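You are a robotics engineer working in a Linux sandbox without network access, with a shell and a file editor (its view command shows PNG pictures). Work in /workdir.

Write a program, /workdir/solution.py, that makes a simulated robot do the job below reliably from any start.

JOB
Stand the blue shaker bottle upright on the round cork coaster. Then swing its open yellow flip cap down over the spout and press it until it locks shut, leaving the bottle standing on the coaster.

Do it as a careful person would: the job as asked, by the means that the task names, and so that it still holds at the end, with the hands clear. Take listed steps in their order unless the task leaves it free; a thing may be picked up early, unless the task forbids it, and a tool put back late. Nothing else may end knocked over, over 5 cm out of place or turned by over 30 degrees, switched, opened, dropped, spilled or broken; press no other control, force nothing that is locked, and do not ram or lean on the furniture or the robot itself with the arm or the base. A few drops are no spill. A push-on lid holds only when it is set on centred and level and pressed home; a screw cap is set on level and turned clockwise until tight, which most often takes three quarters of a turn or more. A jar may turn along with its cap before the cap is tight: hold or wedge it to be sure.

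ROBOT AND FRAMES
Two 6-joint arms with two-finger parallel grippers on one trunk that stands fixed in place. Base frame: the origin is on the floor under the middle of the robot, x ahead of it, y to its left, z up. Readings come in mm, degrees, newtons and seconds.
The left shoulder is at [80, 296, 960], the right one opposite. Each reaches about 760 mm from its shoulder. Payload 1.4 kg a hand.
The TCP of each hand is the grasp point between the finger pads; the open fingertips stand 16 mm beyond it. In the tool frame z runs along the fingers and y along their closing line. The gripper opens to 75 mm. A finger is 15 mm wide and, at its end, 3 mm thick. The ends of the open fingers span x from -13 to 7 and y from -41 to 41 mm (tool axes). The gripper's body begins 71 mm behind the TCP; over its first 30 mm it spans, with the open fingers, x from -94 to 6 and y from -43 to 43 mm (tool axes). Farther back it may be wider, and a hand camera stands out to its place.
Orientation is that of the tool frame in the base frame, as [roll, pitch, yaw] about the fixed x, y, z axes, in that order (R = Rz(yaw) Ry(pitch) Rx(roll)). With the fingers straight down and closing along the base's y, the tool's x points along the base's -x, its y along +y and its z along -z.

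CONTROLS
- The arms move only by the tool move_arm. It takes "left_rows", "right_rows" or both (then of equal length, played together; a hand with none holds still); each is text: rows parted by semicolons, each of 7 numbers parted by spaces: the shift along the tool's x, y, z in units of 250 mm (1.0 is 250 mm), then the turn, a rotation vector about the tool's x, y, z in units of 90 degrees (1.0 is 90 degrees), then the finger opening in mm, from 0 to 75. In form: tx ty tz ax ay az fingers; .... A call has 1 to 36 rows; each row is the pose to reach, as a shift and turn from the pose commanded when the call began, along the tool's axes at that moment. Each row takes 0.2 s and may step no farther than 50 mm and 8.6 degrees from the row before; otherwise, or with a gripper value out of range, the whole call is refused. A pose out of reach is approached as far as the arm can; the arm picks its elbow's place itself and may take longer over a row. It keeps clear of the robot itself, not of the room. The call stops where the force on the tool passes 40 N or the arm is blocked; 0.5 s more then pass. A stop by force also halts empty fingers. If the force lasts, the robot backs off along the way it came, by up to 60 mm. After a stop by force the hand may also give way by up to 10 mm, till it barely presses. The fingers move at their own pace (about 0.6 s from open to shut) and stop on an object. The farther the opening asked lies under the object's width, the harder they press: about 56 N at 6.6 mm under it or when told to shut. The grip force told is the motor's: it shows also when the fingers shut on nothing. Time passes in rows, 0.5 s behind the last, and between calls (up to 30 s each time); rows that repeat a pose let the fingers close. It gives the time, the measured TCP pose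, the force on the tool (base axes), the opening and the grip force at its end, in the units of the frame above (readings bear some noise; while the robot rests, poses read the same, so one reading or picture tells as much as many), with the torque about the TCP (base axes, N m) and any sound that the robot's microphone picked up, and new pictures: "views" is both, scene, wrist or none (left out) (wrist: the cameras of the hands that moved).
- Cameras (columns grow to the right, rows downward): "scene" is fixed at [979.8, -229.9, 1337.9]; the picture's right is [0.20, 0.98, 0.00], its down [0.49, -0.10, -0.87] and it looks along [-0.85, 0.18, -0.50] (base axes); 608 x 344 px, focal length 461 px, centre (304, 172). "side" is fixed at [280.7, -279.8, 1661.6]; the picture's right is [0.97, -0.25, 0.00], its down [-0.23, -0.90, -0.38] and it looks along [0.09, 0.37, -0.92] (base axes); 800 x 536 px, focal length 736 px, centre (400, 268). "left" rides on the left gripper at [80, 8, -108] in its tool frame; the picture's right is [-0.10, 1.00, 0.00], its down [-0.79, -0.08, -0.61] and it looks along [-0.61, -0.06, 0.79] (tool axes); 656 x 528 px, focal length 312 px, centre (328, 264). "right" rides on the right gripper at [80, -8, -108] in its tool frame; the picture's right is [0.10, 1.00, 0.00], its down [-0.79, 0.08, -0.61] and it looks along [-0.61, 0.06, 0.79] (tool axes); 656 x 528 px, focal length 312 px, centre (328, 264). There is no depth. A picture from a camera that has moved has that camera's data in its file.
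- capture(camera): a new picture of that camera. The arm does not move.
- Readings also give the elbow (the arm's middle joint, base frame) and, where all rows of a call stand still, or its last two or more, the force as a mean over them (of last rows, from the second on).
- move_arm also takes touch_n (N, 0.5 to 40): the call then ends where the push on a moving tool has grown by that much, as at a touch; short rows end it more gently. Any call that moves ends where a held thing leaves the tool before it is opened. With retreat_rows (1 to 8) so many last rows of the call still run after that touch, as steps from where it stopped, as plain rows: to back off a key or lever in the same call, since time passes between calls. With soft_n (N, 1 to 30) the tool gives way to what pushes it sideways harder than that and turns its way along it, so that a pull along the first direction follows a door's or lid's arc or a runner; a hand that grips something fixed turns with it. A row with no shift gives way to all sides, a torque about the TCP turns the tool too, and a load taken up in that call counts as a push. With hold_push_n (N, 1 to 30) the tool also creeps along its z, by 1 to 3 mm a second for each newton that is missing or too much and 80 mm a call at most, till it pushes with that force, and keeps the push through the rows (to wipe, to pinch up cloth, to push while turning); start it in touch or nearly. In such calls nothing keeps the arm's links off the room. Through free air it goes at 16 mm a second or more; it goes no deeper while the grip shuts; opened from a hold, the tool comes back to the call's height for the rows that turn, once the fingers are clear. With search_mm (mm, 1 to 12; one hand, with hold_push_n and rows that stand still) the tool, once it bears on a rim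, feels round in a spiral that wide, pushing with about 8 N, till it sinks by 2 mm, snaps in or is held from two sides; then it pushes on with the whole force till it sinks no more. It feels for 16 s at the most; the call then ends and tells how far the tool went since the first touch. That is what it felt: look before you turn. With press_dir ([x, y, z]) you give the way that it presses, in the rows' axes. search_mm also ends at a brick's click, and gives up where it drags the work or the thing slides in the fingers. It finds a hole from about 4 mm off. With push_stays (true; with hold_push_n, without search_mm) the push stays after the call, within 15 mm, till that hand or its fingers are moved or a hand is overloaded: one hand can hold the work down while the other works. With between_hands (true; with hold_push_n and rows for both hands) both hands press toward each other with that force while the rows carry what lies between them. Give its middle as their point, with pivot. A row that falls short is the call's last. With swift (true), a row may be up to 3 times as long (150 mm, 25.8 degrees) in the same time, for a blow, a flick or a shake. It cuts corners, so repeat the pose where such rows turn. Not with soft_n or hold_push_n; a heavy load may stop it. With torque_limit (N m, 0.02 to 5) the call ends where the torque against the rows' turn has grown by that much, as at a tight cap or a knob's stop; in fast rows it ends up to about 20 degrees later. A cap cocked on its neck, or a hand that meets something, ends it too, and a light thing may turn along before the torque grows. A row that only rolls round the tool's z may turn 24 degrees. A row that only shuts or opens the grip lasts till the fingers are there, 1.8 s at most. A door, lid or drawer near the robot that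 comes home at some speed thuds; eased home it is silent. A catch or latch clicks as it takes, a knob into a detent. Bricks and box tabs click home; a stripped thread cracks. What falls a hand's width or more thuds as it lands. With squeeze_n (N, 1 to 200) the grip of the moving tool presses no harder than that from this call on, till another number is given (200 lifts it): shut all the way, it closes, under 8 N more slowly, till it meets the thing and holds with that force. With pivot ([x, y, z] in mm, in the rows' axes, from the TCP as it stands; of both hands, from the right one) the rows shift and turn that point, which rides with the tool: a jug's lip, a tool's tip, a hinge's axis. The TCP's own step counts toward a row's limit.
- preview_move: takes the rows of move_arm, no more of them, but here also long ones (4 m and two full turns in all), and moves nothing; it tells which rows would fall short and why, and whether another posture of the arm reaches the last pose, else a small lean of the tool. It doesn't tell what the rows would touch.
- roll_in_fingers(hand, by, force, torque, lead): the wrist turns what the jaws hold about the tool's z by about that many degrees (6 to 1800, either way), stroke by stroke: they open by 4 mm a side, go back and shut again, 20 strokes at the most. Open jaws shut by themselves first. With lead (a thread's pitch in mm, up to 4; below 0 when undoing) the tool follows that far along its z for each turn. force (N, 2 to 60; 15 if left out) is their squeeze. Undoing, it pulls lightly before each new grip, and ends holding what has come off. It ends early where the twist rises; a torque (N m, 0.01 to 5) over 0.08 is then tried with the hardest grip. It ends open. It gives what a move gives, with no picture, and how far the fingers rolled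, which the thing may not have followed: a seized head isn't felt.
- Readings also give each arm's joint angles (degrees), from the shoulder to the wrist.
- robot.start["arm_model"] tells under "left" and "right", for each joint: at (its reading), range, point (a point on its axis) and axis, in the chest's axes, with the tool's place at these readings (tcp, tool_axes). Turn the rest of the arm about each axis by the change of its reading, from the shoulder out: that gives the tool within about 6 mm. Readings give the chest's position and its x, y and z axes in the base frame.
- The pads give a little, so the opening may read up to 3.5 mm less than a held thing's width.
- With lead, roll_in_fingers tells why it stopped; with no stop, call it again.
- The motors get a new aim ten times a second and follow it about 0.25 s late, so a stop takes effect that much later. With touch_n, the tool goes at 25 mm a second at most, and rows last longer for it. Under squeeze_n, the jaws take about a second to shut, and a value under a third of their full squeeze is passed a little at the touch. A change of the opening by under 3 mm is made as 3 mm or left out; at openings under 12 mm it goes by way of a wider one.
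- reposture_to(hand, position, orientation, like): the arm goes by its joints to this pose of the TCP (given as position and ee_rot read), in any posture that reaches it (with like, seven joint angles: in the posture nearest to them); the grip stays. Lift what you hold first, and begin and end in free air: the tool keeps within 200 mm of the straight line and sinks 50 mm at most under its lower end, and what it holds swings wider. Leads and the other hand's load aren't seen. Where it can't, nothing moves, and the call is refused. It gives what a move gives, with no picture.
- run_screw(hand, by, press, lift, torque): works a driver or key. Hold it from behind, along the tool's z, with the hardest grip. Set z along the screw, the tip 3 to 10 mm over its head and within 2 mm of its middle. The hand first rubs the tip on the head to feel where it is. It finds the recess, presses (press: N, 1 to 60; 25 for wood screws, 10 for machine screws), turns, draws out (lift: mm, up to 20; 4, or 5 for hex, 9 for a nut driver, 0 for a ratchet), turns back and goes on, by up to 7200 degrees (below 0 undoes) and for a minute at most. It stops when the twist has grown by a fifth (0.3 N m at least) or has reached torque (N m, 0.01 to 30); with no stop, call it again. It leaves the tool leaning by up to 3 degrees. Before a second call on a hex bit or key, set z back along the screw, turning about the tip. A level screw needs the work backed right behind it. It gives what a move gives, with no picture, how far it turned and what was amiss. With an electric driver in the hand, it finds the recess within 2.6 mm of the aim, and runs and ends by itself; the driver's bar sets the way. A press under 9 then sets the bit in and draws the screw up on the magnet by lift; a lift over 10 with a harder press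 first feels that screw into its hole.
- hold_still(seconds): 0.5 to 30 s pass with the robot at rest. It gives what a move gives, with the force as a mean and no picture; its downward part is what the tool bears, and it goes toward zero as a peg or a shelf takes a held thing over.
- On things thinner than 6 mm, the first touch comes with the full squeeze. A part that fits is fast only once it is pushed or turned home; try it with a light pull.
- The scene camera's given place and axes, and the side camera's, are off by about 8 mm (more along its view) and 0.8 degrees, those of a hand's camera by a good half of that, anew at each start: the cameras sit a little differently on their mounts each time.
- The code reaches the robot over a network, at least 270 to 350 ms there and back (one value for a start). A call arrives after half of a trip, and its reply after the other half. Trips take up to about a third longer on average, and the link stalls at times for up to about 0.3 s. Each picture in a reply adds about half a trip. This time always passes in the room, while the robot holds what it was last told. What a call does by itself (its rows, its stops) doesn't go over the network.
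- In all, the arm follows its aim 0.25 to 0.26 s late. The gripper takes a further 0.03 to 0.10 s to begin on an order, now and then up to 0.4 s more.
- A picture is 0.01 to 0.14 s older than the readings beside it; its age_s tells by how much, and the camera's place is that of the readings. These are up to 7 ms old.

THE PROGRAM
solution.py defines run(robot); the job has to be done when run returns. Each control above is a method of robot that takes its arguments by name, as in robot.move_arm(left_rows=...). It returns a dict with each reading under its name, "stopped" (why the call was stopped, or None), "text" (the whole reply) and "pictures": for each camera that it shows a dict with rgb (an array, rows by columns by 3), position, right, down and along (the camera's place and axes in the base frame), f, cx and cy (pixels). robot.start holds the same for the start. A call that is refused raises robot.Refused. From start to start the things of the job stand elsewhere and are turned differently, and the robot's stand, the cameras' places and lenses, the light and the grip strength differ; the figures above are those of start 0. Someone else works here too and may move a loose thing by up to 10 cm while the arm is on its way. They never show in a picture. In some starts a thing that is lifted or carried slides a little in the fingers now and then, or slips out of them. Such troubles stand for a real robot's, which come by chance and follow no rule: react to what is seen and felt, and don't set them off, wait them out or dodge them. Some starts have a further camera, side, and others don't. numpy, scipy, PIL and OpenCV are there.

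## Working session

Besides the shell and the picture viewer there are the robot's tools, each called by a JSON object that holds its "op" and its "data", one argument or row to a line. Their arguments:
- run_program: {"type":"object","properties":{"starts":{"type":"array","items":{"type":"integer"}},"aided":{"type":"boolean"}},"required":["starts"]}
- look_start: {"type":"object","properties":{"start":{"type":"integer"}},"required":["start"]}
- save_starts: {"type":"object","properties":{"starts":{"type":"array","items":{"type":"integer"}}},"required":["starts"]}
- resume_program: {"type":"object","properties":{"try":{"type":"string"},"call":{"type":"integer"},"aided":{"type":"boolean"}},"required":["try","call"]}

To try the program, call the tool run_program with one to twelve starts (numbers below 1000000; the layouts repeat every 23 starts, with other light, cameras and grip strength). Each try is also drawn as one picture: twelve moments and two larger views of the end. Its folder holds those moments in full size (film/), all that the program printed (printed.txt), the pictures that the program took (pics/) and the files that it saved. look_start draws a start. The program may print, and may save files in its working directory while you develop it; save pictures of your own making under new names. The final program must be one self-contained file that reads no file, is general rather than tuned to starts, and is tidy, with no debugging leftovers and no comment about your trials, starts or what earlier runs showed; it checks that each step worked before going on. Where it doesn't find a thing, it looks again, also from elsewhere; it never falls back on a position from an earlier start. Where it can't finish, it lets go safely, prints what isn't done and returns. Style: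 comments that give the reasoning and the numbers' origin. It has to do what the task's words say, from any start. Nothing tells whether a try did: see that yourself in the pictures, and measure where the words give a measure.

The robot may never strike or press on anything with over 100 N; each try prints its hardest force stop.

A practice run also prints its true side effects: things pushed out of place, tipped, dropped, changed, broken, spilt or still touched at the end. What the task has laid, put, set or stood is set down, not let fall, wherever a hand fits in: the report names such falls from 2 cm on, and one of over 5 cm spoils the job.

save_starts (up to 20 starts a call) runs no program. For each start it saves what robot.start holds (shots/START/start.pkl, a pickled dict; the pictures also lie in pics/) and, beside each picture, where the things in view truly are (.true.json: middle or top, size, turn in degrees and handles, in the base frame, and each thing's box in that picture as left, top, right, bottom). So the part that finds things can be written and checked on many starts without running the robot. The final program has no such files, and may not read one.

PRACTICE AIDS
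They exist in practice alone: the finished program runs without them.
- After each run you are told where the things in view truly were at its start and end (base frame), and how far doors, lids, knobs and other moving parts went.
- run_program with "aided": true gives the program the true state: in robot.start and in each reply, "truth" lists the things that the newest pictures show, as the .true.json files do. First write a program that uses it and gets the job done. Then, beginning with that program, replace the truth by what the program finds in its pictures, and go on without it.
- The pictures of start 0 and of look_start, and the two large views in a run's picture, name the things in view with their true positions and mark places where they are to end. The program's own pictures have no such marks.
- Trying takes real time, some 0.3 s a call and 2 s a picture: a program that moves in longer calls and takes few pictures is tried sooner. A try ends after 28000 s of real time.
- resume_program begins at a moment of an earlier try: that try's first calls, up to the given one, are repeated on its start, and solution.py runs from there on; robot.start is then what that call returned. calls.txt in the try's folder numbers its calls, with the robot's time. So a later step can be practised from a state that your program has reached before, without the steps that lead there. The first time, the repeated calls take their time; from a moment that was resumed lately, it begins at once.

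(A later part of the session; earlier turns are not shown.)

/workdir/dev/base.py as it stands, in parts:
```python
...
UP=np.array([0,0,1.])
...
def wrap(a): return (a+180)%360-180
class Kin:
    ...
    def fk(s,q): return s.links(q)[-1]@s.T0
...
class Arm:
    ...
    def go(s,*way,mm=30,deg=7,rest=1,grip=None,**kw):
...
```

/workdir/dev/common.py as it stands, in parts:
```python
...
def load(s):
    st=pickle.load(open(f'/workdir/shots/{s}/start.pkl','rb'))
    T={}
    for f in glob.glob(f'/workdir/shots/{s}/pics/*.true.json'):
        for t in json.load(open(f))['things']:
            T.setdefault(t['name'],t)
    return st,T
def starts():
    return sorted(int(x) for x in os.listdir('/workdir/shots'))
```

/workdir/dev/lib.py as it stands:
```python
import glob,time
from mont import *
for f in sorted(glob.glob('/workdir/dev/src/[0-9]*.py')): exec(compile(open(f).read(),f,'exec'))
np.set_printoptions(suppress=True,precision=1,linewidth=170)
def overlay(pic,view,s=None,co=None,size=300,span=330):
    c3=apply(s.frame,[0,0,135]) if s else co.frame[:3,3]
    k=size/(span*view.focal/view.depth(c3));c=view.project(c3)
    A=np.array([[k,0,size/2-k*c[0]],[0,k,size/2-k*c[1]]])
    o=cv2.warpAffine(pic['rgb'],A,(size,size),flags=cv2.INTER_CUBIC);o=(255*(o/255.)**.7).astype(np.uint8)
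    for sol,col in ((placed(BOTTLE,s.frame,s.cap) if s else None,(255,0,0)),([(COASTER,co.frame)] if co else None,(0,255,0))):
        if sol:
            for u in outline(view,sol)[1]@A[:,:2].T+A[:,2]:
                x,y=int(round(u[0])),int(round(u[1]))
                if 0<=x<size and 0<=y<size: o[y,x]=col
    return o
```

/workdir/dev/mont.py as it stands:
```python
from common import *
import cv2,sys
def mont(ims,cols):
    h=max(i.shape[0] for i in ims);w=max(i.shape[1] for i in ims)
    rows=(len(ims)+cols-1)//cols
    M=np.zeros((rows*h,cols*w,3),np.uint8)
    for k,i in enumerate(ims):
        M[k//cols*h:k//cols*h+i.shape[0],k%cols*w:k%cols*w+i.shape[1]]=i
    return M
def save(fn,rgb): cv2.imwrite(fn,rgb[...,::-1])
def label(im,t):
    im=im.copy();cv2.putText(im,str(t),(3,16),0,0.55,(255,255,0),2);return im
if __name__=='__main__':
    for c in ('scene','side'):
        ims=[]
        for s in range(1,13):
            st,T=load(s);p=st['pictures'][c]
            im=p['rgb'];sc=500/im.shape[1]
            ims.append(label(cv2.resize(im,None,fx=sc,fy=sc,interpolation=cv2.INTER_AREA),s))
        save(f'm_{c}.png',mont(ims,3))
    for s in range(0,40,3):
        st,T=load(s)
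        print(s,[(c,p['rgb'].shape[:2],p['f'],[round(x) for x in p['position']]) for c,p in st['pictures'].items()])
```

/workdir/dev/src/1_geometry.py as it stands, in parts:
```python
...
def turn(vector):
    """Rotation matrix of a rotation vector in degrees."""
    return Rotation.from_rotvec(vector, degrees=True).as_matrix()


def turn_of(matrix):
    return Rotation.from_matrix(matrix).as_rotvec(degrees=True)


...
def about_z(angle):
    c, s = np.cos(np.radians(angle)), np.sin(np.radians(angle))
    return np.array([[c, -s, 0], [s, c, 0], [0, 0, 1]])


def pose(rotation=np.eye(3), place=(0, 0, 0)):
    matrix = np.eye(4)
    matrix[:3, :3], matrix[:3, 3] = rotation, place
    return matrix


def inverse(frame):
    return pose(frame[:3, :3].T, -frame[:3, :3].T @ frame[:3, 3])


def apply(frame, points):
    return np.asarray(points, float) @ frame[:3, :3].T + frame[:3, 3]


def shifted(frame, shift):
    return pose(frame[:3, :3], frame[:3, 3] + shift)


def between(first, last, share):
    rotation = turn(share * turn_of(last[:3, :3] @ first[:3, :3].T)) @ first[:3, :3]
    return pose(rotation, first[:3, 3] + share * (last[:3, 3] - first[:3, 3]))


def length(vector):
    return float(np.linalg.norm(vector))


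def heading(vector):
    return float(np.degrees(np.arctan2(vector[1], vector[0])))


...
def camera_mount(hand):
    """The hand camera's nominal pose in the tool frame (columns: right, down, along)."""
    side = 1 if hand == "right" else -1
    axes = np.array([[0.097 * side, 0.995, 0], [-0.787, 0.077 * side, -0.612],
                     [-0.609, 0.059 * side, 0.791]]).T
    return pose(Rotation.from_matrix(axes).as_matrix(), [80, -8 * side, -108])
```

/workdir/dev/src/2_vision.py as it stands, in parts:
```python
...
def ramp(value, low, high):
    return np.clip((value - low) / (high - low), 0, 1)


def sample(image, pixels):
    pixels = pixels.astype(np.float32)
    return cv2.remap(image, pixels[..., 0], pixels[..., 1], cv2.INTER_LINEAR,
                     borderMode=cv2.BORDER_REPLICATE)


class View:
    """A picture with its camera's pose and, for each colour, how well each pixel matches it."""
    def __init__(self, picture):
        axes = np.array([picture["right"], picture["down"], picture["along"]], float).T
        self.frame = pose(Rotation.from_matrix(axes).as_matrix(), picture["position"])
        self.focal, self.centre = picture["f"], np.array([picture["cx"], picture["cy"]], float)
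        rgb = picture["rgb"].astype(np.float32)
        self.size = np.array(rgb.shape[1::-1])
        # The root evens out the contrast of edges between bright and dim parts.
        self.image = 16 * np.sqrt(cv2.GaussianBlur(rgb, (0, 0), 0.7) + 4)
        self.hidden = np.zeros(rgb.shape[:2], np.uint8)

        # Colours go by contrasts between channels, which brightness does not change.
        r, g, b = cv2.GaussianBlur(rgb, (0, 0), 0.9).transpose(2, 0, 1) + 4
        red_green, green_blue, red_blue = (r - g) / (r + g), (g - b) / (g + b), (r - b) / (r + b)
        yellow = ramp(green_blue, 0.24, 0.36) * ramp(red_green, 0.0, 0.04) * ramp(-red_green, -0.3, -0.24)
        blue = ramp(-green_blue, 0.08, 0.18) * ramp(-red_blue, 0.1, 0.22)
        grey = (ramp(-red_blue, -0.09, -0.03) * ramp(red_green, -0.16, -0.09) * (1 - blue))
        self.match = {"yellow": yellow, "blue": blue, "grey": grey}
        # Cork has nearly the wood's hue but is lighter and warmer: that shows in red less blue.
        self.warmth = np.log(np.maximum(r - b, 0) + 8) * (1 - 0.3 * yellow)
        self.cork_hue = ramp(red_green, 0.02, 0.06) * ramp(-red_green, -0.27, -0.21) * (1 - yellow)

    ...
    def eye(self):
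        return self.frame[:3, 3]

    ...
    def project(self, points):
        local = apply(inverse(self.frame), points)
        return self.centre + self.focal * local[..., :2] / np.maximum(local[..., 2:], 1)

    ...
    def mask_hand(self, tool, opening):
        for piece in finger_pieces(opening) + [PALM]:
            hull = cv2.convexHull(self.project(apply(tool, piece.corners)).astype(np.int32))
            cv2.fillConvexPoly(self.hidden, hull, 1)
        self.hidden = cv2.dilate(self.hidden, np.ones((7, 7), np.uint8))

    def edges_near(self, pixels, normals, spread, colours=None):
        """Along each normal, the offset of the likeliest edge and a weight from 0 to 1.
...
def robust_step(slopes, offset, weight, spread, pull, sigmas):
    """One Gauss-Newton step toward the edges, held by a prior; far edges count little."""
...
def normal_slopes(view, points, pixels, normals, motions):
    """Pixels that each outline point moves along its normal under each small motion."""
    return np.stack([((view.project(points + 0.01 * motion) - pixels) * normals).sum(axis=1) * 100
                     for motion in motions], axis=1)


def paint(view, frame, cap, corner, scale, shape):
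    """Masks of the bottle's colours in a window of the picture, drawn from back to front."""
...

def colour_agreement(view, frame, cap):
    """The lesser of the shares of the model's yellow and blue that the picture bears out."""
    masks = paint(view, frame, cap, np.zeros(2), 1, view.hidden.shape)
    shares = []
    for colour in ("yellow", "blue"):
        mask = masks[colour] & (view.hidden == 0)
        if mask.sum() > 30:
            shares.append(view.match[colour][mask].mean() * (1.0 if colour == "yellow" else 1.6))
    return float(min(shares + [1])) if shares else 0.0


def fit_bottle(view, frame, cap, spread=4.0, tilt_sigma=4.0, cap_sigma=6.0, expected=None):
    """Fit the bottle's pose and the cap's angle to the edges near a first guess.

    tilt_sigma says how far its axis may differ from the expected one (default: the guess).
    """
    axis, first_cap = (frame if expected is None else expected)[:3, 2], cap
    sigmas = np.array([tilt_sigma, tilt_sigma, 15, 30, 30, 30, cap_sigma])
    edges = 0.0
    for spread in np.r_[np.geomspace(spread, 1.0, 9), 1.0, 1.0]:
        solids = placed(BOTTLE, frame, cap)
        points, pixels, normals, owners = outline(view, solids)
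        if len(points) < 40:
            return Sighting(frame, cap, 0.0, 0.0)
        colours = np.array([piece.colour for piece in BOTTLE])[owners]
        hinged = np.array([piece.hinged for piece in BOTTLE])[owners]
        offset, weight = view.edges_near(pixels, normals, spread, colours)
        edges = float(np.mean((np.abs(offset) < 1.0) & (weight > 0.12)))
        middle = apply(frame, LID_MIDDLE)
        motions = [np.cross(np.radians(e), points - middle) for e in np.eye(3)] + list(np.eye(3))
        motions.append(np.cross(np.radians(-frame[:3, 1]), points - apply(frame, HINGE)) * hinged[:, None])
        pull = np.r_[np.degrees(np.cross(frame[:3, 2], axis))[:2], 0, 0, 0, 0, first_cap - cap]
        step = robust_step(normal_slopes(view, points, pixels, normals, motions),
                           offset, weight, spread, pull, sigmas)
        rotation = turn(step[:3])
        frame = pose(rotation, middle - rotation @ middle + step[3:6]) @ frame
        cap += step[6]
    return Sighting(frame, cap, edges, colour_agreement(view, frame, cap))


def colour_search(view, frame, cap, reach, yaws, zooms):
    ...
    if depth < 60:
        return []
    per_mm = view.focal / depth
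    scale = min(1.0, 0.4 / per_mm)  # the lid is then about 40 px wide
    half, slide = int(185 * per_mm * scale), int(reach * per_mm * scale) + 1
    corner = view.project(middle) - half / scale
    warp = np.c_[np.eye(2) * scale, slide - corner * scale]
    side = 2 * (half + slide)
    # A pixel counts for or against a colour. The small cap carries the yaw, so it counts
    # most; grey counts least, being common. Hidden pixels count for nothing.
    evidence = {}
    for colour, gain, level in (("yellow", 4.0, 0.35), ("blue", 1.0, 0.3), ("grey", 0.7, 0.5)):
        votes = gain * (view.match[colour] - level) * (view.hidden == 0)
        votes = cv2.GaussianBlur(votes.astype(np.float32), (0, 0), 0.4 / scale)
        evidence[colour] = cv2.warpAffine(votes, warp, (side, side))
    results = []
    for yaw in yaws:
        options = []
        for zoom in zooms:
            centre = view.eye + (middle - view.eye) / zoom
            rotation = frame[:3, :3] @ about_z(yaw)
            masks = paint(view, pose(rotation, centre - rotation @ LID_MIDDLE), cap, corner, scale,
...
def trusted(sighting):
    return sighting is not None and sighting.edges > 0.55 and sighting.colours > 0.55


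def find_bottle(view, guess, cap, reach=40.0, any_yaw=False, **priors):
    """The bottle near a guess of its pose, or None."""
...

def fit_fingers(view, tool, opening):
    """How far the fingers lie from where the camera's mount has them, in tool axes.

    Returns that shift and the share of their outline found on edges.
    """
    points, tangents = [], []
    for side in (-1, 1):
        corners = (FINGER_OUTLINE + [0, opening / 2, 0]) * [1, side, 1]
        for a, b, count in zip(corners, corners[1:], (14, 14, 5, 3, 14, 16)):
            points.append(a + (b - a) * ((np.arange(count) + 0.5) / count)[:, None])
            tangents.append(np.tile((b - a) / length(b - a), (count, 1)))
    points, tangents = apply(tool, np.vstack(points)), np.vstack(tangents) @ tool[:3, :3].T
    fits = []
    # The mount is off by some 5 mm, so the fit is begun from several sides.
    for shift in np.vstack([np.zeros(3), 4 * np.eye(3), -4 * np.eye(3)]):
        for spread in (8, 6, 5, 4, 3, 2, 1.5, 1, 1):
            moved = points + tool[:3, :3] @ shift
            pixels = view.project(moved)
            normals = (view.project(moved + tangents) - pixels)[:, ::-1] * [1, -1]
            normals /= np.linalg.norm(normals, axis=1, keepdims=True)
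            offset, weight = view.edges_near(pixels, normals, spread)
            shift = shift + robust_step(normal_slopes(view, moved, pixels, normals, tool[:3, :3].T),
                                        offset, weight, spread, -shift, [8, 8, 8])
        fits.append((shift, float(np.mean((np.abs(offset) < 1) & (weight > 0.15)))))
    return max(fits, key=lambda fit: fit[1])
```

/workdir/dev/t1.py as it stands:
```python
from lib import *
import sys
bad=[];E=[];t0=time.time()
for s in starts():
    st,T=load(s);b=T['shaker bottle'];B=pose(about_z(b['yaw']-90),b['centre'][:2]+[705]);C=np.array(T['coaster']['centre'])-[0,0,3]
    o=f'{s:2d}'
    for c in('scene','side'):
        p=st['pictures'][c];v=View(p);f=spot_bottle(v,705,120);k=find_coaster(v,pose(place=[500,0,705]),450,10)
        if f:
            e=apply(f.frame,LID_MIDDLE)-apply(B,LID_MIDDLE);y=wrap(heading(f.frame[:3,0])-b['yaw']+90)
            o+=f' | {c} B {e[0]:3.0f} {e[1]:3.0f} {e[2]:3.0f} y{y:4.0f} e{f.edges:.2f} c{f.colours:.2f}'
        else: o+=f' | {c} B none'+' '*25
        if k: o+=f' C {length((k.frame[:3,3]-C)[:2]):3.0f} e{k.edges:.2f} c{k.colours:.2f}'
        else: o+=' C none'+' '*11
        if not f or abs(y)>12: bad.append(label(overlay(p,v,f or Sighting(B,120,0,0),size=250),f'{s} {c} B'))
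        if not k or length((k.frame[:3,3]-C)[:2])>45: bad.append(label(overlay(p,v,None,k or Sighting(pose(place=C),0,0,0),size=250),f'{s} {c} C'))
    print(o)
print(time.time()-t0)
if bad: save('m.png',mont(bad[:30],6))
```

View /workdir/dev/m.png

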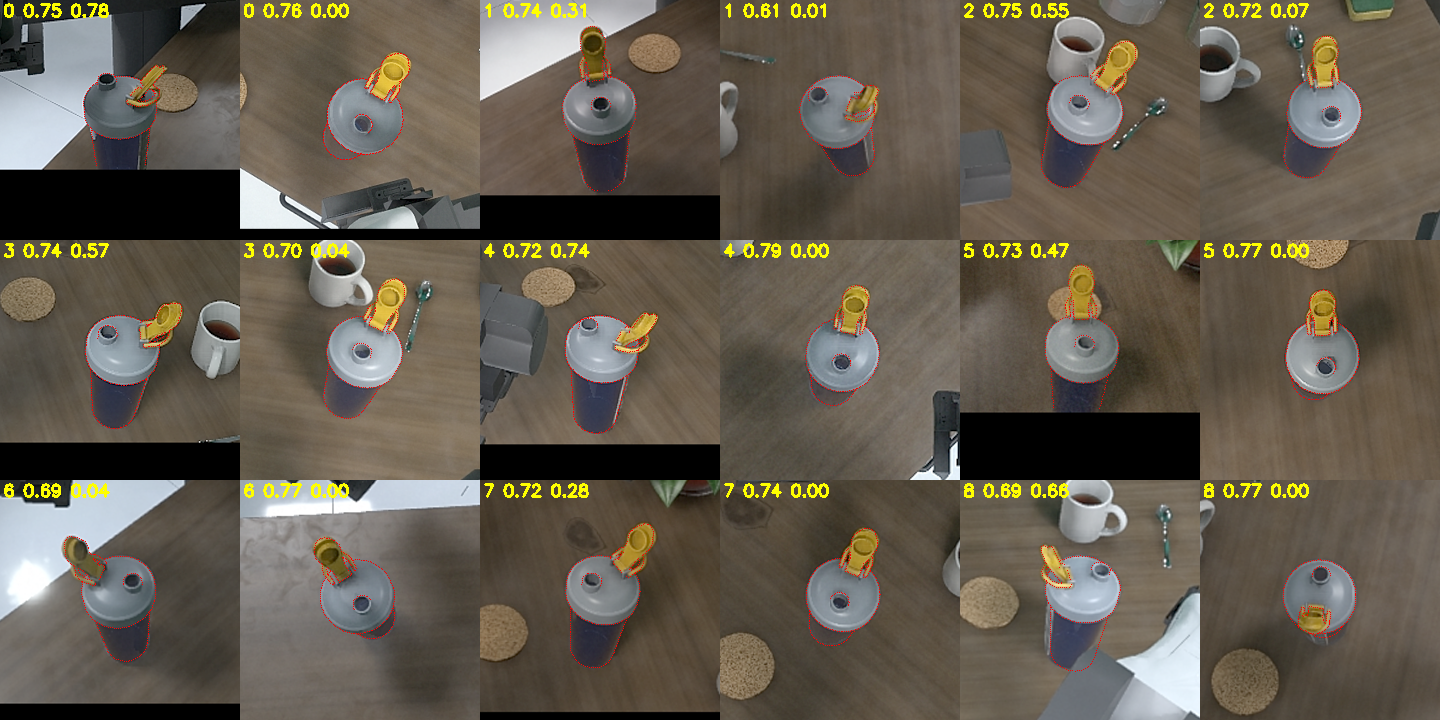

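```bash
cd /workdir/dev; python3 - <<'E'
import re
f='src/2_vision.py';s=open(f).read()
s=s.replace("blue = ramp(-green_blue, 0.08, 0.18) * ramp(-red_blue, 0.1, 0.22)","blue = ramp(-green_blue, 0.05, 0.14) * ramp(-red_blue, 0.0, 0.1)")
s=s.replace("yellow = ramp(green_blue, 0.24, 0.36)","yellow = ramp(green_blue, 0.22, 0.34)")
a=s.index("def colour_agreement");b=s.index("def fit_bottle")
s=s[:a]+'''def colour_gains(view, frame):
    """How much a pixel of each colour tells.

    The small cap carries the yaw, so it counts most; grey is common and counts little.
    Seen from above, the clear blue body takes on the table's colour and tells nothing.
    """
    sight = apply(frame, LID_MIDDLE) - view.eye
    return {"yellow": 4.0, "grey": 0.7, "blue": ramp(length(sight[:2]) / length(sight), 0.5, 0.85)}


def colour_agreement(view, frame, cap):
    """The share of the model's colours that the picture bears out; the yellow must be there."""
    masks, gains = paint(view, frame, cap, np.zeros(2), 1, view.hidden.shape), colour_gains(view, frame)
    matches = {colour: view.match[colour][mask & (view.hidden == 0)] for colour, mask in masks.items()}
    overall = (sum(gains[colour] * match.sum() for colour, match in matches.items())
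               / (1 + sum(gains[colour] * match.size for colour, match in matches.items())))
    return float(min(overall, 1.3 * matches["yellow"].mean()) if matches["yellow"].size > 30 else overall)


'''+s[b:]
a=s.index("    # A pixel counts for or against");b=s.index("        votes = cv2.GaussianBlur")
s=s[:a]+'''    # A pixel counts for or against a colour; hidden pixels count for nothing.
    evidence = {}
    for colour, gain in colour_gains(view, frame).items():
        votes = gain * (view.match[colour] - (0.5 if colour == "grey" else 0.35)) * (view.hidden == 0)
'''+s[b:]
s=s.replace("sighting.edges > 0.55 and sighting.colours > 0.55","sighting.edges > 0.55 and sighting.colours > 0.5")
open(f,'w').write(s)
E
OMP_NUM_THREADS=1 python3 t1.py | cut -c1-46,66-112
```

```text
 0 | scene B  -1  -0  -3 y   1 e0.75 c0.83 C  de B  -1  -3   7 y   0 e0.76 c0.96 C   1 e1.00 
 1 | scene B   7  10   5 y  -0 e0.75 c0.83 C  de B  -8   6   1 y   5 e0.67 c0.76 C   9 e1.00 
 2 | scene B  -6 -10   8 y   0 e0.75 c0.92 C  de B  -2  -4   1 y  -2 e0.75 c0.91 C   2 e1.00 
 3 | scene B  -4 -20  14 y   1 e0.76 c0.91 C  de B   0  -1   5 y   0 e0.70 c0.96 C   6 e1.00 
 4 | scene B -13  11  -3 y   3 e0.72 c0.87 C  de B  -0  -0 -13 y  -1 e0.77 c0.89 C   1 e1.04 
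 5 | scene B  -5  -5  -0 y  -1 e0.74 c0.93 C  de B  -7   0 -11 y   1 e0.77 c0.93 C   9 e1.00 
 6 | scene B -49   1 -48 y   5 e0.58 c0.53 C  de B  -6   2  -7 y   1 e0.79 c0.80 C   7 e1.00 
 7 | scene B  -1   0  -3 y   2 e0.75 c0.92 C  de B   2   4  -9 y  -1 e0.74 c0.94 C   9 e1.00 
 8 | scene B   0   8  11 y  -2 e0.70 c0.78 C  de B   4  -6  -2 y  -2 e0.80 c0.87 C  10 e1.00 
 9 | scene B -16 -18 -12 y  -0 e0.83 c0.56 C  de B   3   9   1 y  -2 e0.86 c0.89 C  14 e1.00 
10 | scene B   7  15  12 y  -3 e0.65 c0.73 C  de B  -1   0   2 y  -2 e0.80 c0.88 C   4 e1.00 
11 | scene B  -3   4 -16 y   5 e0.76 c0.86 C  de B   8  -1  -3 y  -4 e0.75 c0.87 C  10 e1.00 
12 | scene B   3  -6  -1 y   4 e0.63 c0.82 C  de B -10   8   0 y  -3 e0.81 c0.89 C  12 e1.00 
13 | scene B  -6  -0  -7 y   4 e0.71 c0.87 C  de B   9   3   4 y  -2 e0.86 c0.92 C  10 e1.00 
14 | scene B -13  -8  -4 y  -1 e0.74 c0.77 C  de B  -7  -2 -39 y  -1 e0.69 c0.88 C  13 e1.00 
15 | scene B  26  -0   5 y   4 e0.80 c0.58 C  de B   4  -2  10 y   1 e0.92 c0.92 C   0 e1.00 
16 | scene B   2  -9   6 y   1 e0.69 c0.91 C  de B  -4  -9 -11 y  -1 e0.80 c0.90 C  15 e1.00 
17 | scene B -18  12  -2 y  -1 e0.75 c0.76 C  de B  -6  -7   7 y   0 e0.79 c0.87 C  10 e1.00 
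18 | scene B  -8   7   7 y   4 e0.73 c0.92 C  de B  -9  -1   7 y  -3 e0.70 c0.93 C   8 e1.00 
19 | scene B none                          C  de B   4   1  -8 y  -2 e0.80 c0.88 C   1 e1.00 
20 | scene B   0   2  -5 y  -0 e0.86 c0.67 C  de B   3  -7  -4 y  -2 e0.72 c0.92 C   8 e1.00 
21 | scene B   0   6   8 y  -1 e0.79 c0.93 C  de B   8  -2   6 y  -4 e0.73 c0.89 C  11 e1.00 
22 | scene B  -3   9 -10 y  -0 e0.71 c0.95 C  de B   0   1  -1 y  -4 e0.74 c0.85 C   2 e1.00 
23 | scene B  -3  10  -6 y   4 e0.76 c0.86 C  de B  -5   4 -13 y  -0 e0.82 c0.95 C  10 e1.00 
24 | scene B  18 -10 -12 y   6 e0.82 c0.76 C  de B  -4  -6 -11 y  -0 e0.78 c0.84 C   5 e1.00 
25 | scene B -10  14   6 y   3 e0.73 c0.84 C  de B   3   1  -4 y  -0 e0.78 c0.92 C   4 e1.00 
26 | scene B   3  -0   5 y   6 e0.79 c0.89 C  de B   3  11  -7 y  -1 e0.78 c0.95 C  17 e1.00 
27 | scene B  -3   9  -2 y   3 e0.71 c0.84 C  de B -18   5  -1 y  -1 e0.90 c0.92 C  22 e1.00 
28 | scene B  -3  -4  -1 y  -0 e0.83 c0.87 C nde B  -1   7   1 y  -3 e0.71 c0.91 C  11 e0.99 
29 | scene B  14   5  -0 y  -5 e0.83 c0.82 C  de B  10  -9   5 y   1 e0.82 c0.82 C  14 e0.91 
30 | scene B -11   6  -1 y   2 e0.73 c0.89 C  de B  -7   1   9 y  -1 e0.73 c0.94 C   8 e1.00 
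31 | scene B -10  -2  -6 y   2 e0.83 c0.86 C  de B  -4   8  -6 y   1 e0.80 c0.91 C  14 e1.00 
32 | scene B   3  13  -4 y   4 e0.77 c0.84 C  de B -11  -3   9 y  -0 e0.63 c0.92 C  10 e1.00 
33 | scene B   6 -10  -1 y  -2 e0.69 c0.76 C  de B  -0  -0  -2 y  -3 e0.78 c0.90 C   3 e1.00 
34 | scene B none                          C  de B   3   1 -10 y   0 e0.78 c0.92 C   5 e1.00 
35 | scene B  -3  -7  -8 y  -2 e0.66 c0.93 C  de B  -3  -3   1 y  -3 e0.74 c0.80 C   6 e1.00 
36 | scene B   4 -12  10 y   2 e0.78 c0.80 C  de B   7 -13  -5 y   1 e0.76 c0.92 C  17 e1.00 
37 | scene B  16   6  -5 y   0 e0.79 c0.75 C  de B   3  -3  -2 y  -0 e0.73 c0.91 C   4 e1.00 
38 | scene B   3 -10  -5 y  -0 e0.84 c0.82 C  de B   4   0   2 y   1 e0.80 c0.89 C   5 e1.00 
39 | scene B  -5   4  -4 y  -3 e0.88 c0.59 C nde B  -1   4  -4 y  -0 e0.82 c0.94 C   9 e1.00 
117.61879253387451
```

```bash
cd /workdir/dev; cat > t3.py <<'E'
from lib import *
S=[];ims=[]
for s in starts():
    st,T=load(s);p=st['pictures']['right'];v=View(p);tool=v.frame@inverse(camera_mount('right'))
    sh,q=fit_fingers(v,tool,75);S.append(np.r_[sh,q*100])
S=np.array(S);print(S.T.round(0).astype(int));g=S[:,3]>60;print(S[g].mean(0),S[g].std(0))
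for run,s in(('004_start1',1),('005_start0',0)):
    _,T=load(s);b=T['shaker bottle'];B=pose(about_z(b['yaw']-90),b['centre'][:2]+[705])
    for e in pickle.load(open(f'../runs/{run}/log.pkl','rb')):
        for c,p in e[3].get('pictures',{}).items():
            t0=time.time();v=View(p);tool=v.frame@inverse(camera_mount('right'));sh,q=fit_fingers(v,tool,75);v.mask_hand(tool@pose(place=sh),75)
            t1=time.time();f=find_bottle(v,B,120,40);t2=time.time();g=find_bottle(v,shifted(B@pose(about_z(100)),[60,-60,0]),120,130,True);t3=time.time()
            o=f'{sh} {q:.2f}'
            for h in(f,g):
                o+=' | none' if h is None else f' | {apply(h.frame,[21,0,198])-apply(B,[21,0,198])} {turn_of(h.frame[:3,:3]@B[:3,:3].T)} cap {h.cap:.1f} e{h.edges:.2f} c{h.colours:.2f}'
            print(o,f'{t1-t0:.1f} {t2-t1:.1f} {t3-t2:.1f}')
E
OMP_NUM_THREADS=1 python3 t3.py
```

```text
[[ 2 -2 -2  1 -1  1  3 -2  2  5 -3 -1  0  5  2 -2  1 -1 -2 -2  0  1  0 -4 -2 -1 -3 -3  1  6  1 -4  0  1  4  3  1 -3  1 -3]
 [ 2 -1 -1 -2  0 -6 -2  1  1 -3 -2 -1 -3  0  4 -5  3  3  0  6  0  1  0 -6 -5 -1 -3  3 -2  3 -3  4 -4  0  4 -2  6 -3 -1  2]
 [ 6  4  1 -6  6 -1 -1 10  3 -3 -3  2  1 -4 -1  6  1  1 -3  1  2 -9  2  6  6  1 -2  5  1  2  0 -3 -2  6  5  1  1 -1 -7 11]
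 [55 87 97 92 65 95 89 93 89 83 97 97 96 87 96 92 83 92 97 64 79 99 93 94 94 99 92 96 98 94 99 95 97 64 95 98 92 98 96 99]]
[ 0.  -0.4  1.  91.4] [2.5 3.  4.2 9.2]
[-2.4 -0.8  2.7] 0.79 | [ 7.   5.  15.4] [ 1.6 -2.3 -0.5] cap 118.5 e0.64 c0.80 | [ 7.   5.  15.4] [ 1.6 -2.3 -0.6] cap 118.5 e0.65 c0.80 0.1 0.5 1.6
[-2.5 -0.9  2.9] 0.80 | [7.  5.5 9.6] [ 2.  -3.8 -1.2] cap 115.3 e0.60 c0.76 | [7.  5.8 9.5] [ 1.8 -3.9 -0.8] cap 115.2 e0.60 c0.76 0.1 0.5 1.5
[-2.4 -0.7  3.9] 0.85 | [4.8 2.2 5.5] [-0.6 -1.7 -0. ] cap 119.4 e0.79 c0.83 | [4.8 2.2 5.5] [-0.6 -1.7  0. ] cap 119.4 e0.80 c0.83 0.1 0.3 1.1
[-2.4 -0.8  3.7] 0.89 | [3.5 2.  4.2] [-0.8 -1.8  0.2] cap 119.1 e0.75 c0.81 | [3.4 2.  4.3] [-0.8 -1.8  0.3] cap 119.2 e0.75 c0.81 0.1 0.3 1.1
[-2.6 -0.9  3.8] 0.89 | [ 3.2  5.8 13.2] [ 3.3 -1.7 -1.1] cap 120.3 e0.73 c0.83 | [ 3.2  5.8 13.1] [ 3.3 -1.6 -1. ] cap 120.4 e0.74 c0.83 0.1 0.3 1.1
[-2.7 -0.9  3.7] 0.80 | [ 1.5  3.8 14.1] [ 3.4 -2.4 -0.9] cap 117.9 e0.66 c0.79 | [ 2.5  3.2 14.1] [ 2.9 -2.7 -1. ] cap 118.1 e0.68 c0.80 0.1 0.3 1.4
[3.6 2.4 2.4] 0.71 | [-0.6  9.5 -2.4] [-0.8  1.1 -1.6] cap 119.4 e0.72 c0.90 | [-0.6  9.5 -2.4] [-0.8  1.2 -1.5] cap 119.3 e0.73 c0.90 0.1 0.5 1.2
[3.2 2.3 3.1] 0.70 | [ 7.5  5.6 -1.5] [-2.   0.6 12.4] cap 120.3 e0.72 c0.91 | [ 3.3  8.5 -1.3] [-2.  -0.   0.2] cap 119.1 e0.70 c0.88 0.1 0.3 1.1
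[2.5 2.  4.6] 0.64 | [-5.5  6.3 -0.8] [-1.3  1.3 -1.3] cap 118.8 e0.72 c0.93 | [-5.6  6.4 -0.9] [-1.4  1.2 -1.5] cap 119.0 e0.71 c0.93 0.1 0.4 1.4
[1.2 1.6 7.4] 0.63 | [-7.9  0.  -1.6] [-1.1  0.5  0. ] cap 118.3 e0.70 c0.90 | [-7.9  0.  -1.6] [-1.1  0.5 -0. ] cap 118.2 e0.69 c0.90 0.1 0.6 2.1
[-0.4  1.   9.8] 0.61 | [-5.4 -2.3 -8.2] [-1.8  0.6 -0.1] cap 117.1 e0.76 c0.92 | [-5.4 -2.3 -8.2] [-1.8  0.6 -0.1] cap 117.2 e0.76 c0.92 0.1 0.6 1.8
[1.2 1.7 7.2] 0.59 | [-3.5 -6.7 -8.1] [-1.4 -0.1  1.1] cap 118.3 e0.76 c0.90 | [-3.5 -6.7 -8.1] [-1.4 -0.1  1.1] cap 118.3 e0.76 c0.90 0.1 0.5 1.9
[0.2 1.3 9. ] 0.64 | [-3.7 -6.7 -2. ] [-1.4  0.1  1.6] cap 118.0 e0.75 c0.93 | [-3.7 -6.7 -2. ] [-1.4  0.1  1.6] cap 118.0 e0.75 c0.93 0.1 0.6 1.3
```

```bash
cd /workdir/dev; python3 - <<'E'
f='src/2_vision.py';s=open(f).read()
a=s.index("def fit_fingers")
s=s[:a]+'''def finger_edges(opening):
    """Points and tangents along both fingers' outlines, in the tool frame."""
    points, tangents = [], []
    for side in (-1, 1):
        corners = (FINGER_OUTLINE + [0, opening / 2, 0]) * [1, side, 1]
        for a, b, count in zip(corners, corners[1:], (14, 14, 5, 3, 14, 16)):
            points.append(a + (b - a) * ((np.arange(count) + 0.5) / count)[:, None])
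            tangents.append(np.tile((b - a) / length(b - a), (count, 1)))
    return np.vstack(points), np.vstack(tangents)


def fit_fingers(view, nominal, opening):
    """The tool's true pose by its fingers' outline, and the share of that outline on edges.

    The camera's mount is off by about 4 mm and 0.5 degrees, so the fit is begun from several sides.
    """
    outline_points, tangents = finger_edges(opening)
    fits = []
    for shift in np.vstack([np.zeros(3), 5 * np.eye(3), -5 * np.eye(3)]):
        error = np.r_[0, 0, 0, shift]
        for spread in (8, 6, 5, 4, 3, 2, 1.5, 1, 1, 1):
            tool = nominal @ pose(turn(error[:3]), error[3:])
            points = apply(tool, outline_points)
            pixels = view.project(points)
            normals = (view.project(apply(tool, outline_points + tangents)) - pixels)[:, ::-1] * [1, -1]
            normals /= np.linalg.norm(normals, axis=1, keepdims=True)
            offset, weight = view.edges_near(pixels, normals, spread)
            axes = tool[:3, :3].T
            motions = [np.cross(np.radians(axis), points - tool[:3, 3]) for axis in axes] + list(axes)
            error = error + robust_step(normal_slopes(view, points, pixels, normals, motions),
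                                        offset, weight, spread, -error, [1, 1, 1, 8, 8, 8])
        fits.append((tool, float(np.mean((np.abs(offset) < 1) & (weight > 0.15)))))
    return max(fits, key=lambda fit: fit[1])
'''
open(f,'w').write(s)
E
cat > t4.py <<'E'
from lib import *
import lib
def pics():
    for s in starts():
        st,T=load(s);yield s,st['pictures']['right']
    for run,s in(('004_start1',1),('005_start0',0)):
        for e in pickle.load(open(f'../runs/{run}/log.pkl','rb'))[::4]:
            for c,p in e[3].get('pictures',{}).items(): yield s,p
S=[]
for s,p in pics():
    v=View(p);tool=v.frame@inverse(camera_mount('right'));t,q=fit_fingers(v,tool,75);D=inverse(tool)@t
    S.append(np.r_[s,turn_of(D[:3,:3]),D[:3,3],q*100])
S=np.array(S);print(S[:40,-1].round().astype(int));print(S[:40].mean(0),S[:40].std(0));print(S[:2]);print(S[40:])
E
OMP_NUM_THREADS=1 python3 t4.py
```

```text
[ 57  91  97  97  70  99  96  98  89  94  98  98  95  93  98  92  88  95  98  86  98 100  98  98  95  98  92  97  98  95  99  89  95  93  77  99  95  98  96  99]
[19.5  0.1 -0.1  0.1  0.1 -0.4  1.  93.5] [11.5  0.4  0.4  0.3  2.7  3.1  4.4  8.4]
[[ 0.  -0.   0.9 -0.4 -0.4  0.7 10.8 56.8]
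 [ 1.  -0.4 -0.   0.4 -2.4 -0.6  3.2 90.9]]
[[ 1.  -0.4 -0.   0.5 -2.4 -0.5  3.2 97. ]
 [ 1.  -0.4  0.   0.3 -2.4 -0.6  3.3 97.7]
 [ 1.  -0.2 -0.1  0.5 -2.5 -0.6  3.5 93.2]
 [ 0.  -0.1  0.4 -0.2  3.3  2.2  3.2 68.9]
 [ 0.  -0.  -0.  -0.3  4.8  2.8  1.1 66.7]
 [ 0.  -0.   0.5 -0.7  1.7  1.4  7.1 65.9]]
```

```bash
cd /workdir/dev; cat > t5.py <<'E'
from lib import *
def ov(p):
    v=View(p);tool=v.frame@inverse(camera_mount('right'));t,q=fit_fingers(v,tool,75)
    K=2;x0,y0=120,195
    o=cv2.resize(p['rgb'][y0:y0+190,x0:x0+400],None,fx=K,fy=K,interpolation=cv2.INTER_CUBIC);o=(255*(o/255.)**.5).astype(np.uint8)
    for u in (v.project(apply(t,finger_edges(75)[0]))-[x0,y0]+.5)*K-.5: cv2.circle(o,tuple(int(round(a)) for a in u),1,(255,0,0),-1)
    return label(o,f'{q:.2f}')
L=pickle.load(open('../runs/005_start0/log.pkl','rb'))
save('m.png',mont([ov(load(0)[0]['pictures']['right']),ov(L[10][3]['pictures']['right']),ov(load(4)[0]['pictures']['right']),ov(load(34)[0]['pictures']['right'])],2))
E
python3 t5.py
```

```text
(no output)
```

View /workdir/dev/m.png

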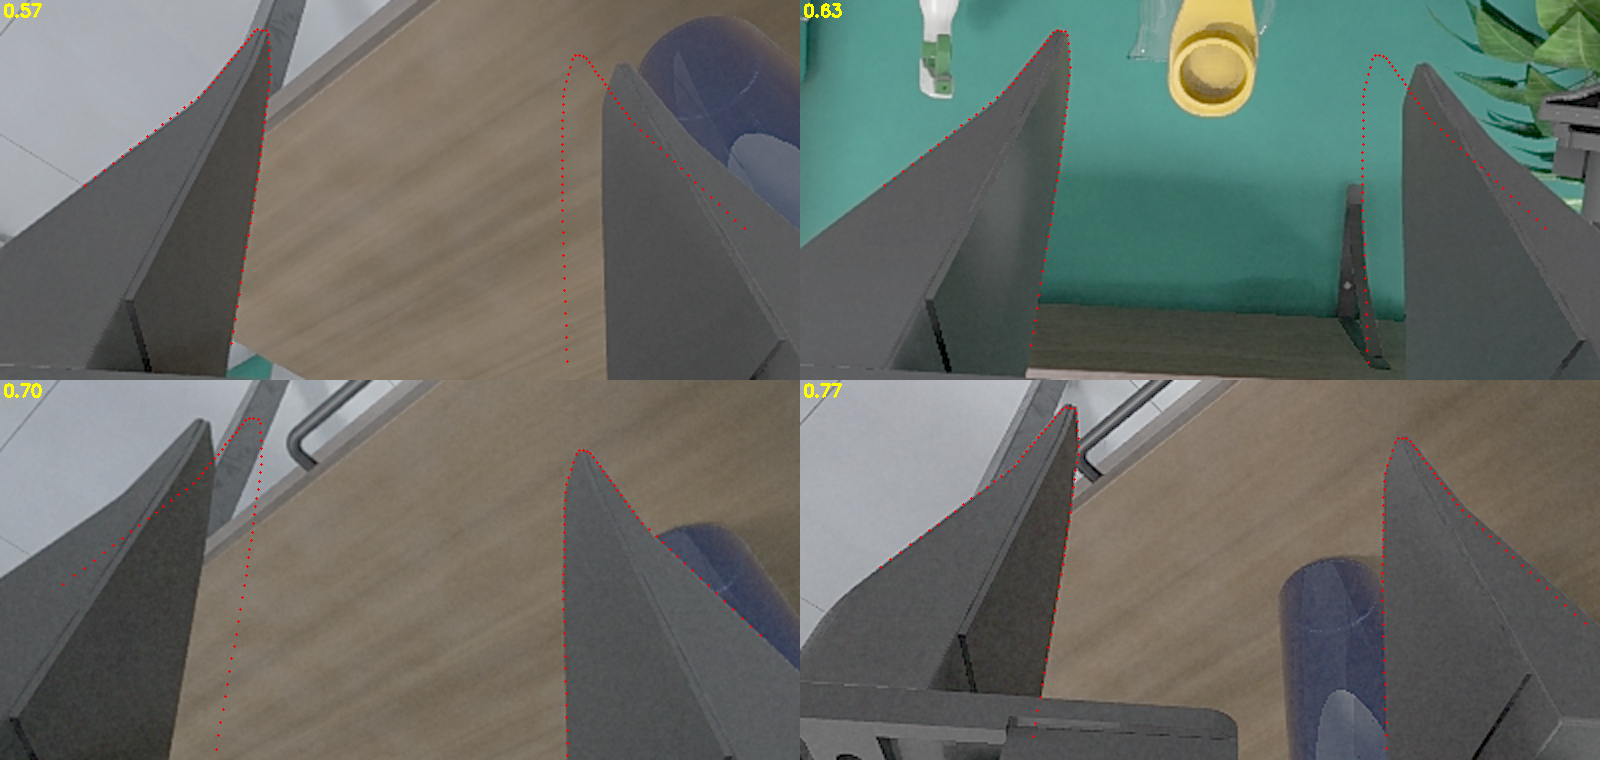

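```bash
cd /workdir/dev; python3 - <<'E'
f='src/2_vision.py';s=open(f).read()
a=s.index("def fit_fingers")
s=s[:a]+'''def fit_fingers(view, nominal, opening):
    """The tool's true pose by its fingers' outline, and the share of that outline on edges."""
    outline_points, tangents = finger_edges(opening)

    def drawn(tool):
        pixels = view.project(apply(tool, outline_points))
        normals = (view.project(apply(tool, outline_points + tangents)) - pixels)[:, ::-1] * [1, -1]
        return pixels, normals / np.linalg.norm(normals, axis=1, keepdims=True)

    # The camera's mount is off by up to 15 mm, most along its view: first try a grid of
    # shifts for the one that lays the outline across the strongest contrast.
    across, deep = np.arange(-14, 14.1, 1.0), np.arange(-22, 22.1, 2.0)
    shifts = np.array([[x, y, z] for z in deep for y in across for x in across]) @ view.frame[:3, :3].T
    pixels, normals = view.project(apply(nominal, outline_points) + shifts[:, None]), drawn(nominal)[1]
    contrast = np.linalg.norm(sample(view.image, pixels + 2 * normals)
                              - sample(view.image, pixels - 2 * normals), axis=2)
    error = np.r_[0, 0, 0, shifts[(contrast / (contrast + 15)).sum(axis=1).argmax()] @ nominal[:3, :3]]
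    for spread in (3, 2, 2, 1.5, 1.5, 1, 1, 1):
        tool = nominal @ pose(turn(error[:3]), error[3:])
        points, axes = apply(tool, outline_points), tool[:3, :3].T
        pixels, normals = drawn(tool)
        offset, weight = view.edges_near(pixels, normals, spread)
        motions = [np.cross(np.radians(axis), points - tool[:3, 3]) for axis in axes] + list(axes)
        error = error + robust_step(normal_slopes(view, points, pixels, normals, motions),
                                    offset, weight, spread, -error, [1, 1, 1, 8, 8, 8])
    return tool, float(np.mean((np.abs(offset) < 1) & (weight > 0.15)))
'''
open(f,'w').write(s)
E
OMP_NUM_THREADS=1 python3 t4.py
cat > src/3_arm.py <<'E'


# ---------------------------------------------------------------------- arms

class Arm:
    """One arm: its reach, its moves and its hand's camera."""

    def __init__(self, robot, hand):
        self.robot, self.hand, self.reply = robot, hand, robot.start
        self.opening = 75.0
        self.mount = camera_mount(hand)  # camera in the tool frame; calibrate() refines it
        self.calibration = 0.0

        # The six joints are a turntable, three parallel pitch joints, and a side
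        # and a roll joint whose axes meet in the wrist.
        start = robot.start
        model, chest = start["arm_model"][hand], pose(np.array(start["chest axes"]).T, start["chest position"])
        points, axes = apply(chest, model["point"]), np.array(model["axis"]) @ chest[:3, :3].T
        wrist = points[6] + axes[6] * ((points[5] - points[6]) @ axes[6])
        tool = chest @ pose(np.array(model["tool_axes"]).T, model["tcp"])
        outward = np.cross(axes[1], UP)
        links = np.diff([points[1], points[3], points[4], wrist], axis=0)
        slopes = np.degrees(np.arctan2(links[:, 2], links @ outward))
        self.base = np.r_[points[0][:2], points[1][2]]
        self.shoulder_out = (points[1] - points[0]) @ outward
        self.wrist = apply(inverse(tool), wrist)
        self.links = np.linalg.norm(links, axis=1)
        self.pitch_zero = np.array(model["at"])[[1, 3, 4]] + np.diff(np.r_[0, slopes])
        self.limits = np.array(model["range"])[[1, 3, 4, 5, 6]]

    def margin(self, target):
        """Degrees that the tightest joint has to spare at a pose; below zero if out of reach."""
        wrist = apply(target, self.wrist) - self.base
        outward = np.r_[wrist[:2], 0] / length(wrist[:2])
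        sideways, fingers = np.cross(UP, outward), target[:3, 2]
        last = np.arctan2(fingers[2], fingers @ outward)
        out = wrist @ outward - self.shoulder_out - self.links[2] * np.cos(last)
        up = wrist[2] - self.links[2] * np.sin(last)
        upper, fore = self.links[:2]
        span = np.hypot(out, up)
        if span > upper + fore - 1:
            return upper + fore - span - 25
        bend = np.arccos(np.clip((span ** 2 - upper ** 2 - fore ** 2) / (2 * upper * fore), -1, 1))
        first = np.arctan2(up, out) + np.arctan2(fore * np.sin(bend), upper + fore * np.cos(bend))
        pitches = wrap(self.pitch_zero - np.diff(np.degrees([0, first, first - bend, last])))
        side_axis = np.cross(sideways, outward * np.cos(last) + UP * np.sin(last))
        joints = np.r_[pitches, 90 + np.degrees(np.arcsin(np.clip(fingers @ sideways, -1, 1))),
                       np.degrees(np.arctan2(side_axis @ target[:3, 1], side_axis @ target[:3, 0]))]
        spare = np.minimum(joints - self.limits[:, 0], self.limits[:, 1] - joints)
        spare[3] -= 20  # the wrist is singular at both ends of the side joint's range,
        return float(min(spare.min(), np.degrees(bend) - 20))  # and the arm when stretched

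    def bearing(self, place):
        return heading(place - self.base)

    @property
    def tool(self):
        angles = self.reply[self.hand + "_ee_rot"]
        return pose(Rotation.from_euler("xyz", angles, degrees=True).as_matrix(),
                    self.reply[self.hand + "_position"])

    @property
    def width(self):
        return self.reply[self.hand + "_gripper_width"]

    @property
    def force(self):
        return np.array(self.reply[self.hand + "_wrist_force"])

    def move(self, *waypoints, opening=None, step=30.0, swing=7.0, **options):
        """Go through the waypoints in rows of at most `step` mm and `swing` degrees.

        Rows count from the pose last commanded, so they shift the command by just what
        the tool still has to go. Returns why the move was stopped, or None.
        """
        if opening is not None:
            self.opening = opening
        poses, last = [], self.tool
        for target in waypoints:
            count = int(np.ceil(max(length(target[:3, 3] - last[:3, 3]) / step, 1,
                                    length(turn_of(last[:3, :3].T @ target[:3, :3])) / swing)))
            poses += [between(last, target, k / count) for k in range(1, count + 1)]
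            last = target
        poses.append(last)  # a row at rest, since the arm trails its aim
        origin = self.tool
        for first in range(0, len(poses), 36):
            rows = [inverse(origin) @ target for target in poses[first:first + 36]]
            origin = origin @ rows[-1]
            text = ";".join(" ".join(f"{number:.5f}" for number in
                                     (*row[:3, 3] / 250, *turn_of(row[:3, :3]) / 90, self.opening))
                            for row in rows)
            self.reply = self.robot.move_arm(**{self.hand + "_rows": text}, **options)
            if self.reply["stopped"]:
                break
        return self.reply["stopped"]

    def settle(self, target, within=1.5, tries=5):
        """Friction leaves the tool up to 15 mm off; ask again for the rest until it is there."""
        for _ in range(tries):
            error = inverse(target) @ self.tool
            if length(error[:3, 3]) < within and length(turn_of(error[:3, :3])) < 1.0:
                break
            if self.move(target, step=6.0, swing=2.0):
                return self.reply["stopped"]
        return None

    def set_fingers(self, opening, **options):
        return self.move(*[self.tool] * 4, opening=opening, **options)

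    def picture(self):
        return self.robot.capture(camera=self.hand)["pictures"][self.hand]

    def calibrate(self, view):
        """Keep the best measurement so far of where the camera sits relative to the fingers."""
        tool, quality = fit_fingers(view, view.frame @ inverse(camera_mount(self.hand)), self.width)
        if quality > max(self.calibration, 0.75):
            self.mount, self.calibration = inverse(tool) @ view.frame, quality

    def look(self, calibrate=False):
        """A new picture, posed so that the fingers in it lie where the tool is read to be."""
        view = View(self.picture())
        if calibrate:
            self.calibrate(view)
        view.frame = self.tool @ self.mount
        view.mask_hand(self.tool, self.width)
        return view
E
cat > t6.py <<'E'
from lib import *
import base
st,_=load(0)
class R: start=st
for h in('right','left'):
    a=Arm(R,h);k=base.Kin(st,h);rng=np.random.default_rng(0)
    for i in range(5):
        q=k.at+rng.uniform(-1,1,6)*[40,30,50,40,50,100];T=k.fk(q)
        sp=np.minimum(q-k.range[:,0],k.range[:,1]-q)[1:];sp[3]-=20
        print(h,q,sp,round(a.margin(T),1))
E
python3 t6.py
```

```text
[ 98  91  97  97  98  99  96  98  89  92  98  97  94  93  98  92  84  95  98  98  98 100  97  98  95  98  92  96  98  95  99  95  95  95  98  99  95  98  95  98]
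[19.5  0.1 -0.2  0.2  0.6 -0.4  0.1 96. ] [11.5  0.3  0.3  0.2  3.4  3.4  4.7  3.2]
[[ 0.   0.3 -0.   0.5  8.9  4.6 -6.5 97.7]
 [ 1.  -0.4  0.   0.4 -2.4 -0.6  3.2 90.9]]
[[ 1.  -0.4 -0.   0.5 -2.4 -0.5  3.2 97. ]
 [ 1.  -0.4  0.   0.3 -2.4 -0.6  3.3 97. ]
 [ 1.  -0.2 -0.1  0.5 -2.5 -0.6  3.5 93.2]
 [ 0.   0.2 -0.2  0.2  8.7  4.4 -6.7 97. ]
 [ 0.  -0.1 -0.3  0.1  8.6  4.4 -6.3 97.7]
 [ 0.  -0.  -0.2  0.1  8.6  4.5 -6.4 97. ]]
right [ 10.7  13.   47.4  21.2 121.6  82.3] [101.   45.4  66.8  36.4  35.7] 13.6
right [  8.3  40.5  97.6  94.7 121.9 -99.7] [77.5 77.4 -6.7 36.1 18.3] -6.7
right [ 28.3  -1.2 116.2  33.9 126.6   8.1] [ 86.8  58.8  54.1  31.4 109.9] 31.4
right [-16.3  22.1  46.1  29.8 107.4  29.2] [95.9 44.1 58.2 50.6 88.8] 12.4
right [  9.   19.8 143.   98.3 108.9  29.9] [ 98.2  32.  -10.3  49.1  88.1] -10.3
left [ 22.6  12.3  47.8  20.8 121.6  94.2] [100.3  45.8  67.2  36.4  23.8] 14.1
left [ 20.2  39.9  98.1  94.3 121.9 -87.8] [78.1 76.9 -6.3 36.1 30.2] -6.3
left [ 40.3  -1.8 116.7  33.5 126.6  20. ] [86.2 58.3 54.5 31.4 98. ] 31.4
left [ -4.4  21.5  46.5  29.4 107.4  41.1] [96.5 44.5 58.6 50.6 76.9] 12.8
left [ 20.9  19.2 143.4  97.9 108.9  41.8] [98.8 31.6 -9.9 49.1 76.2] -9.9
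```

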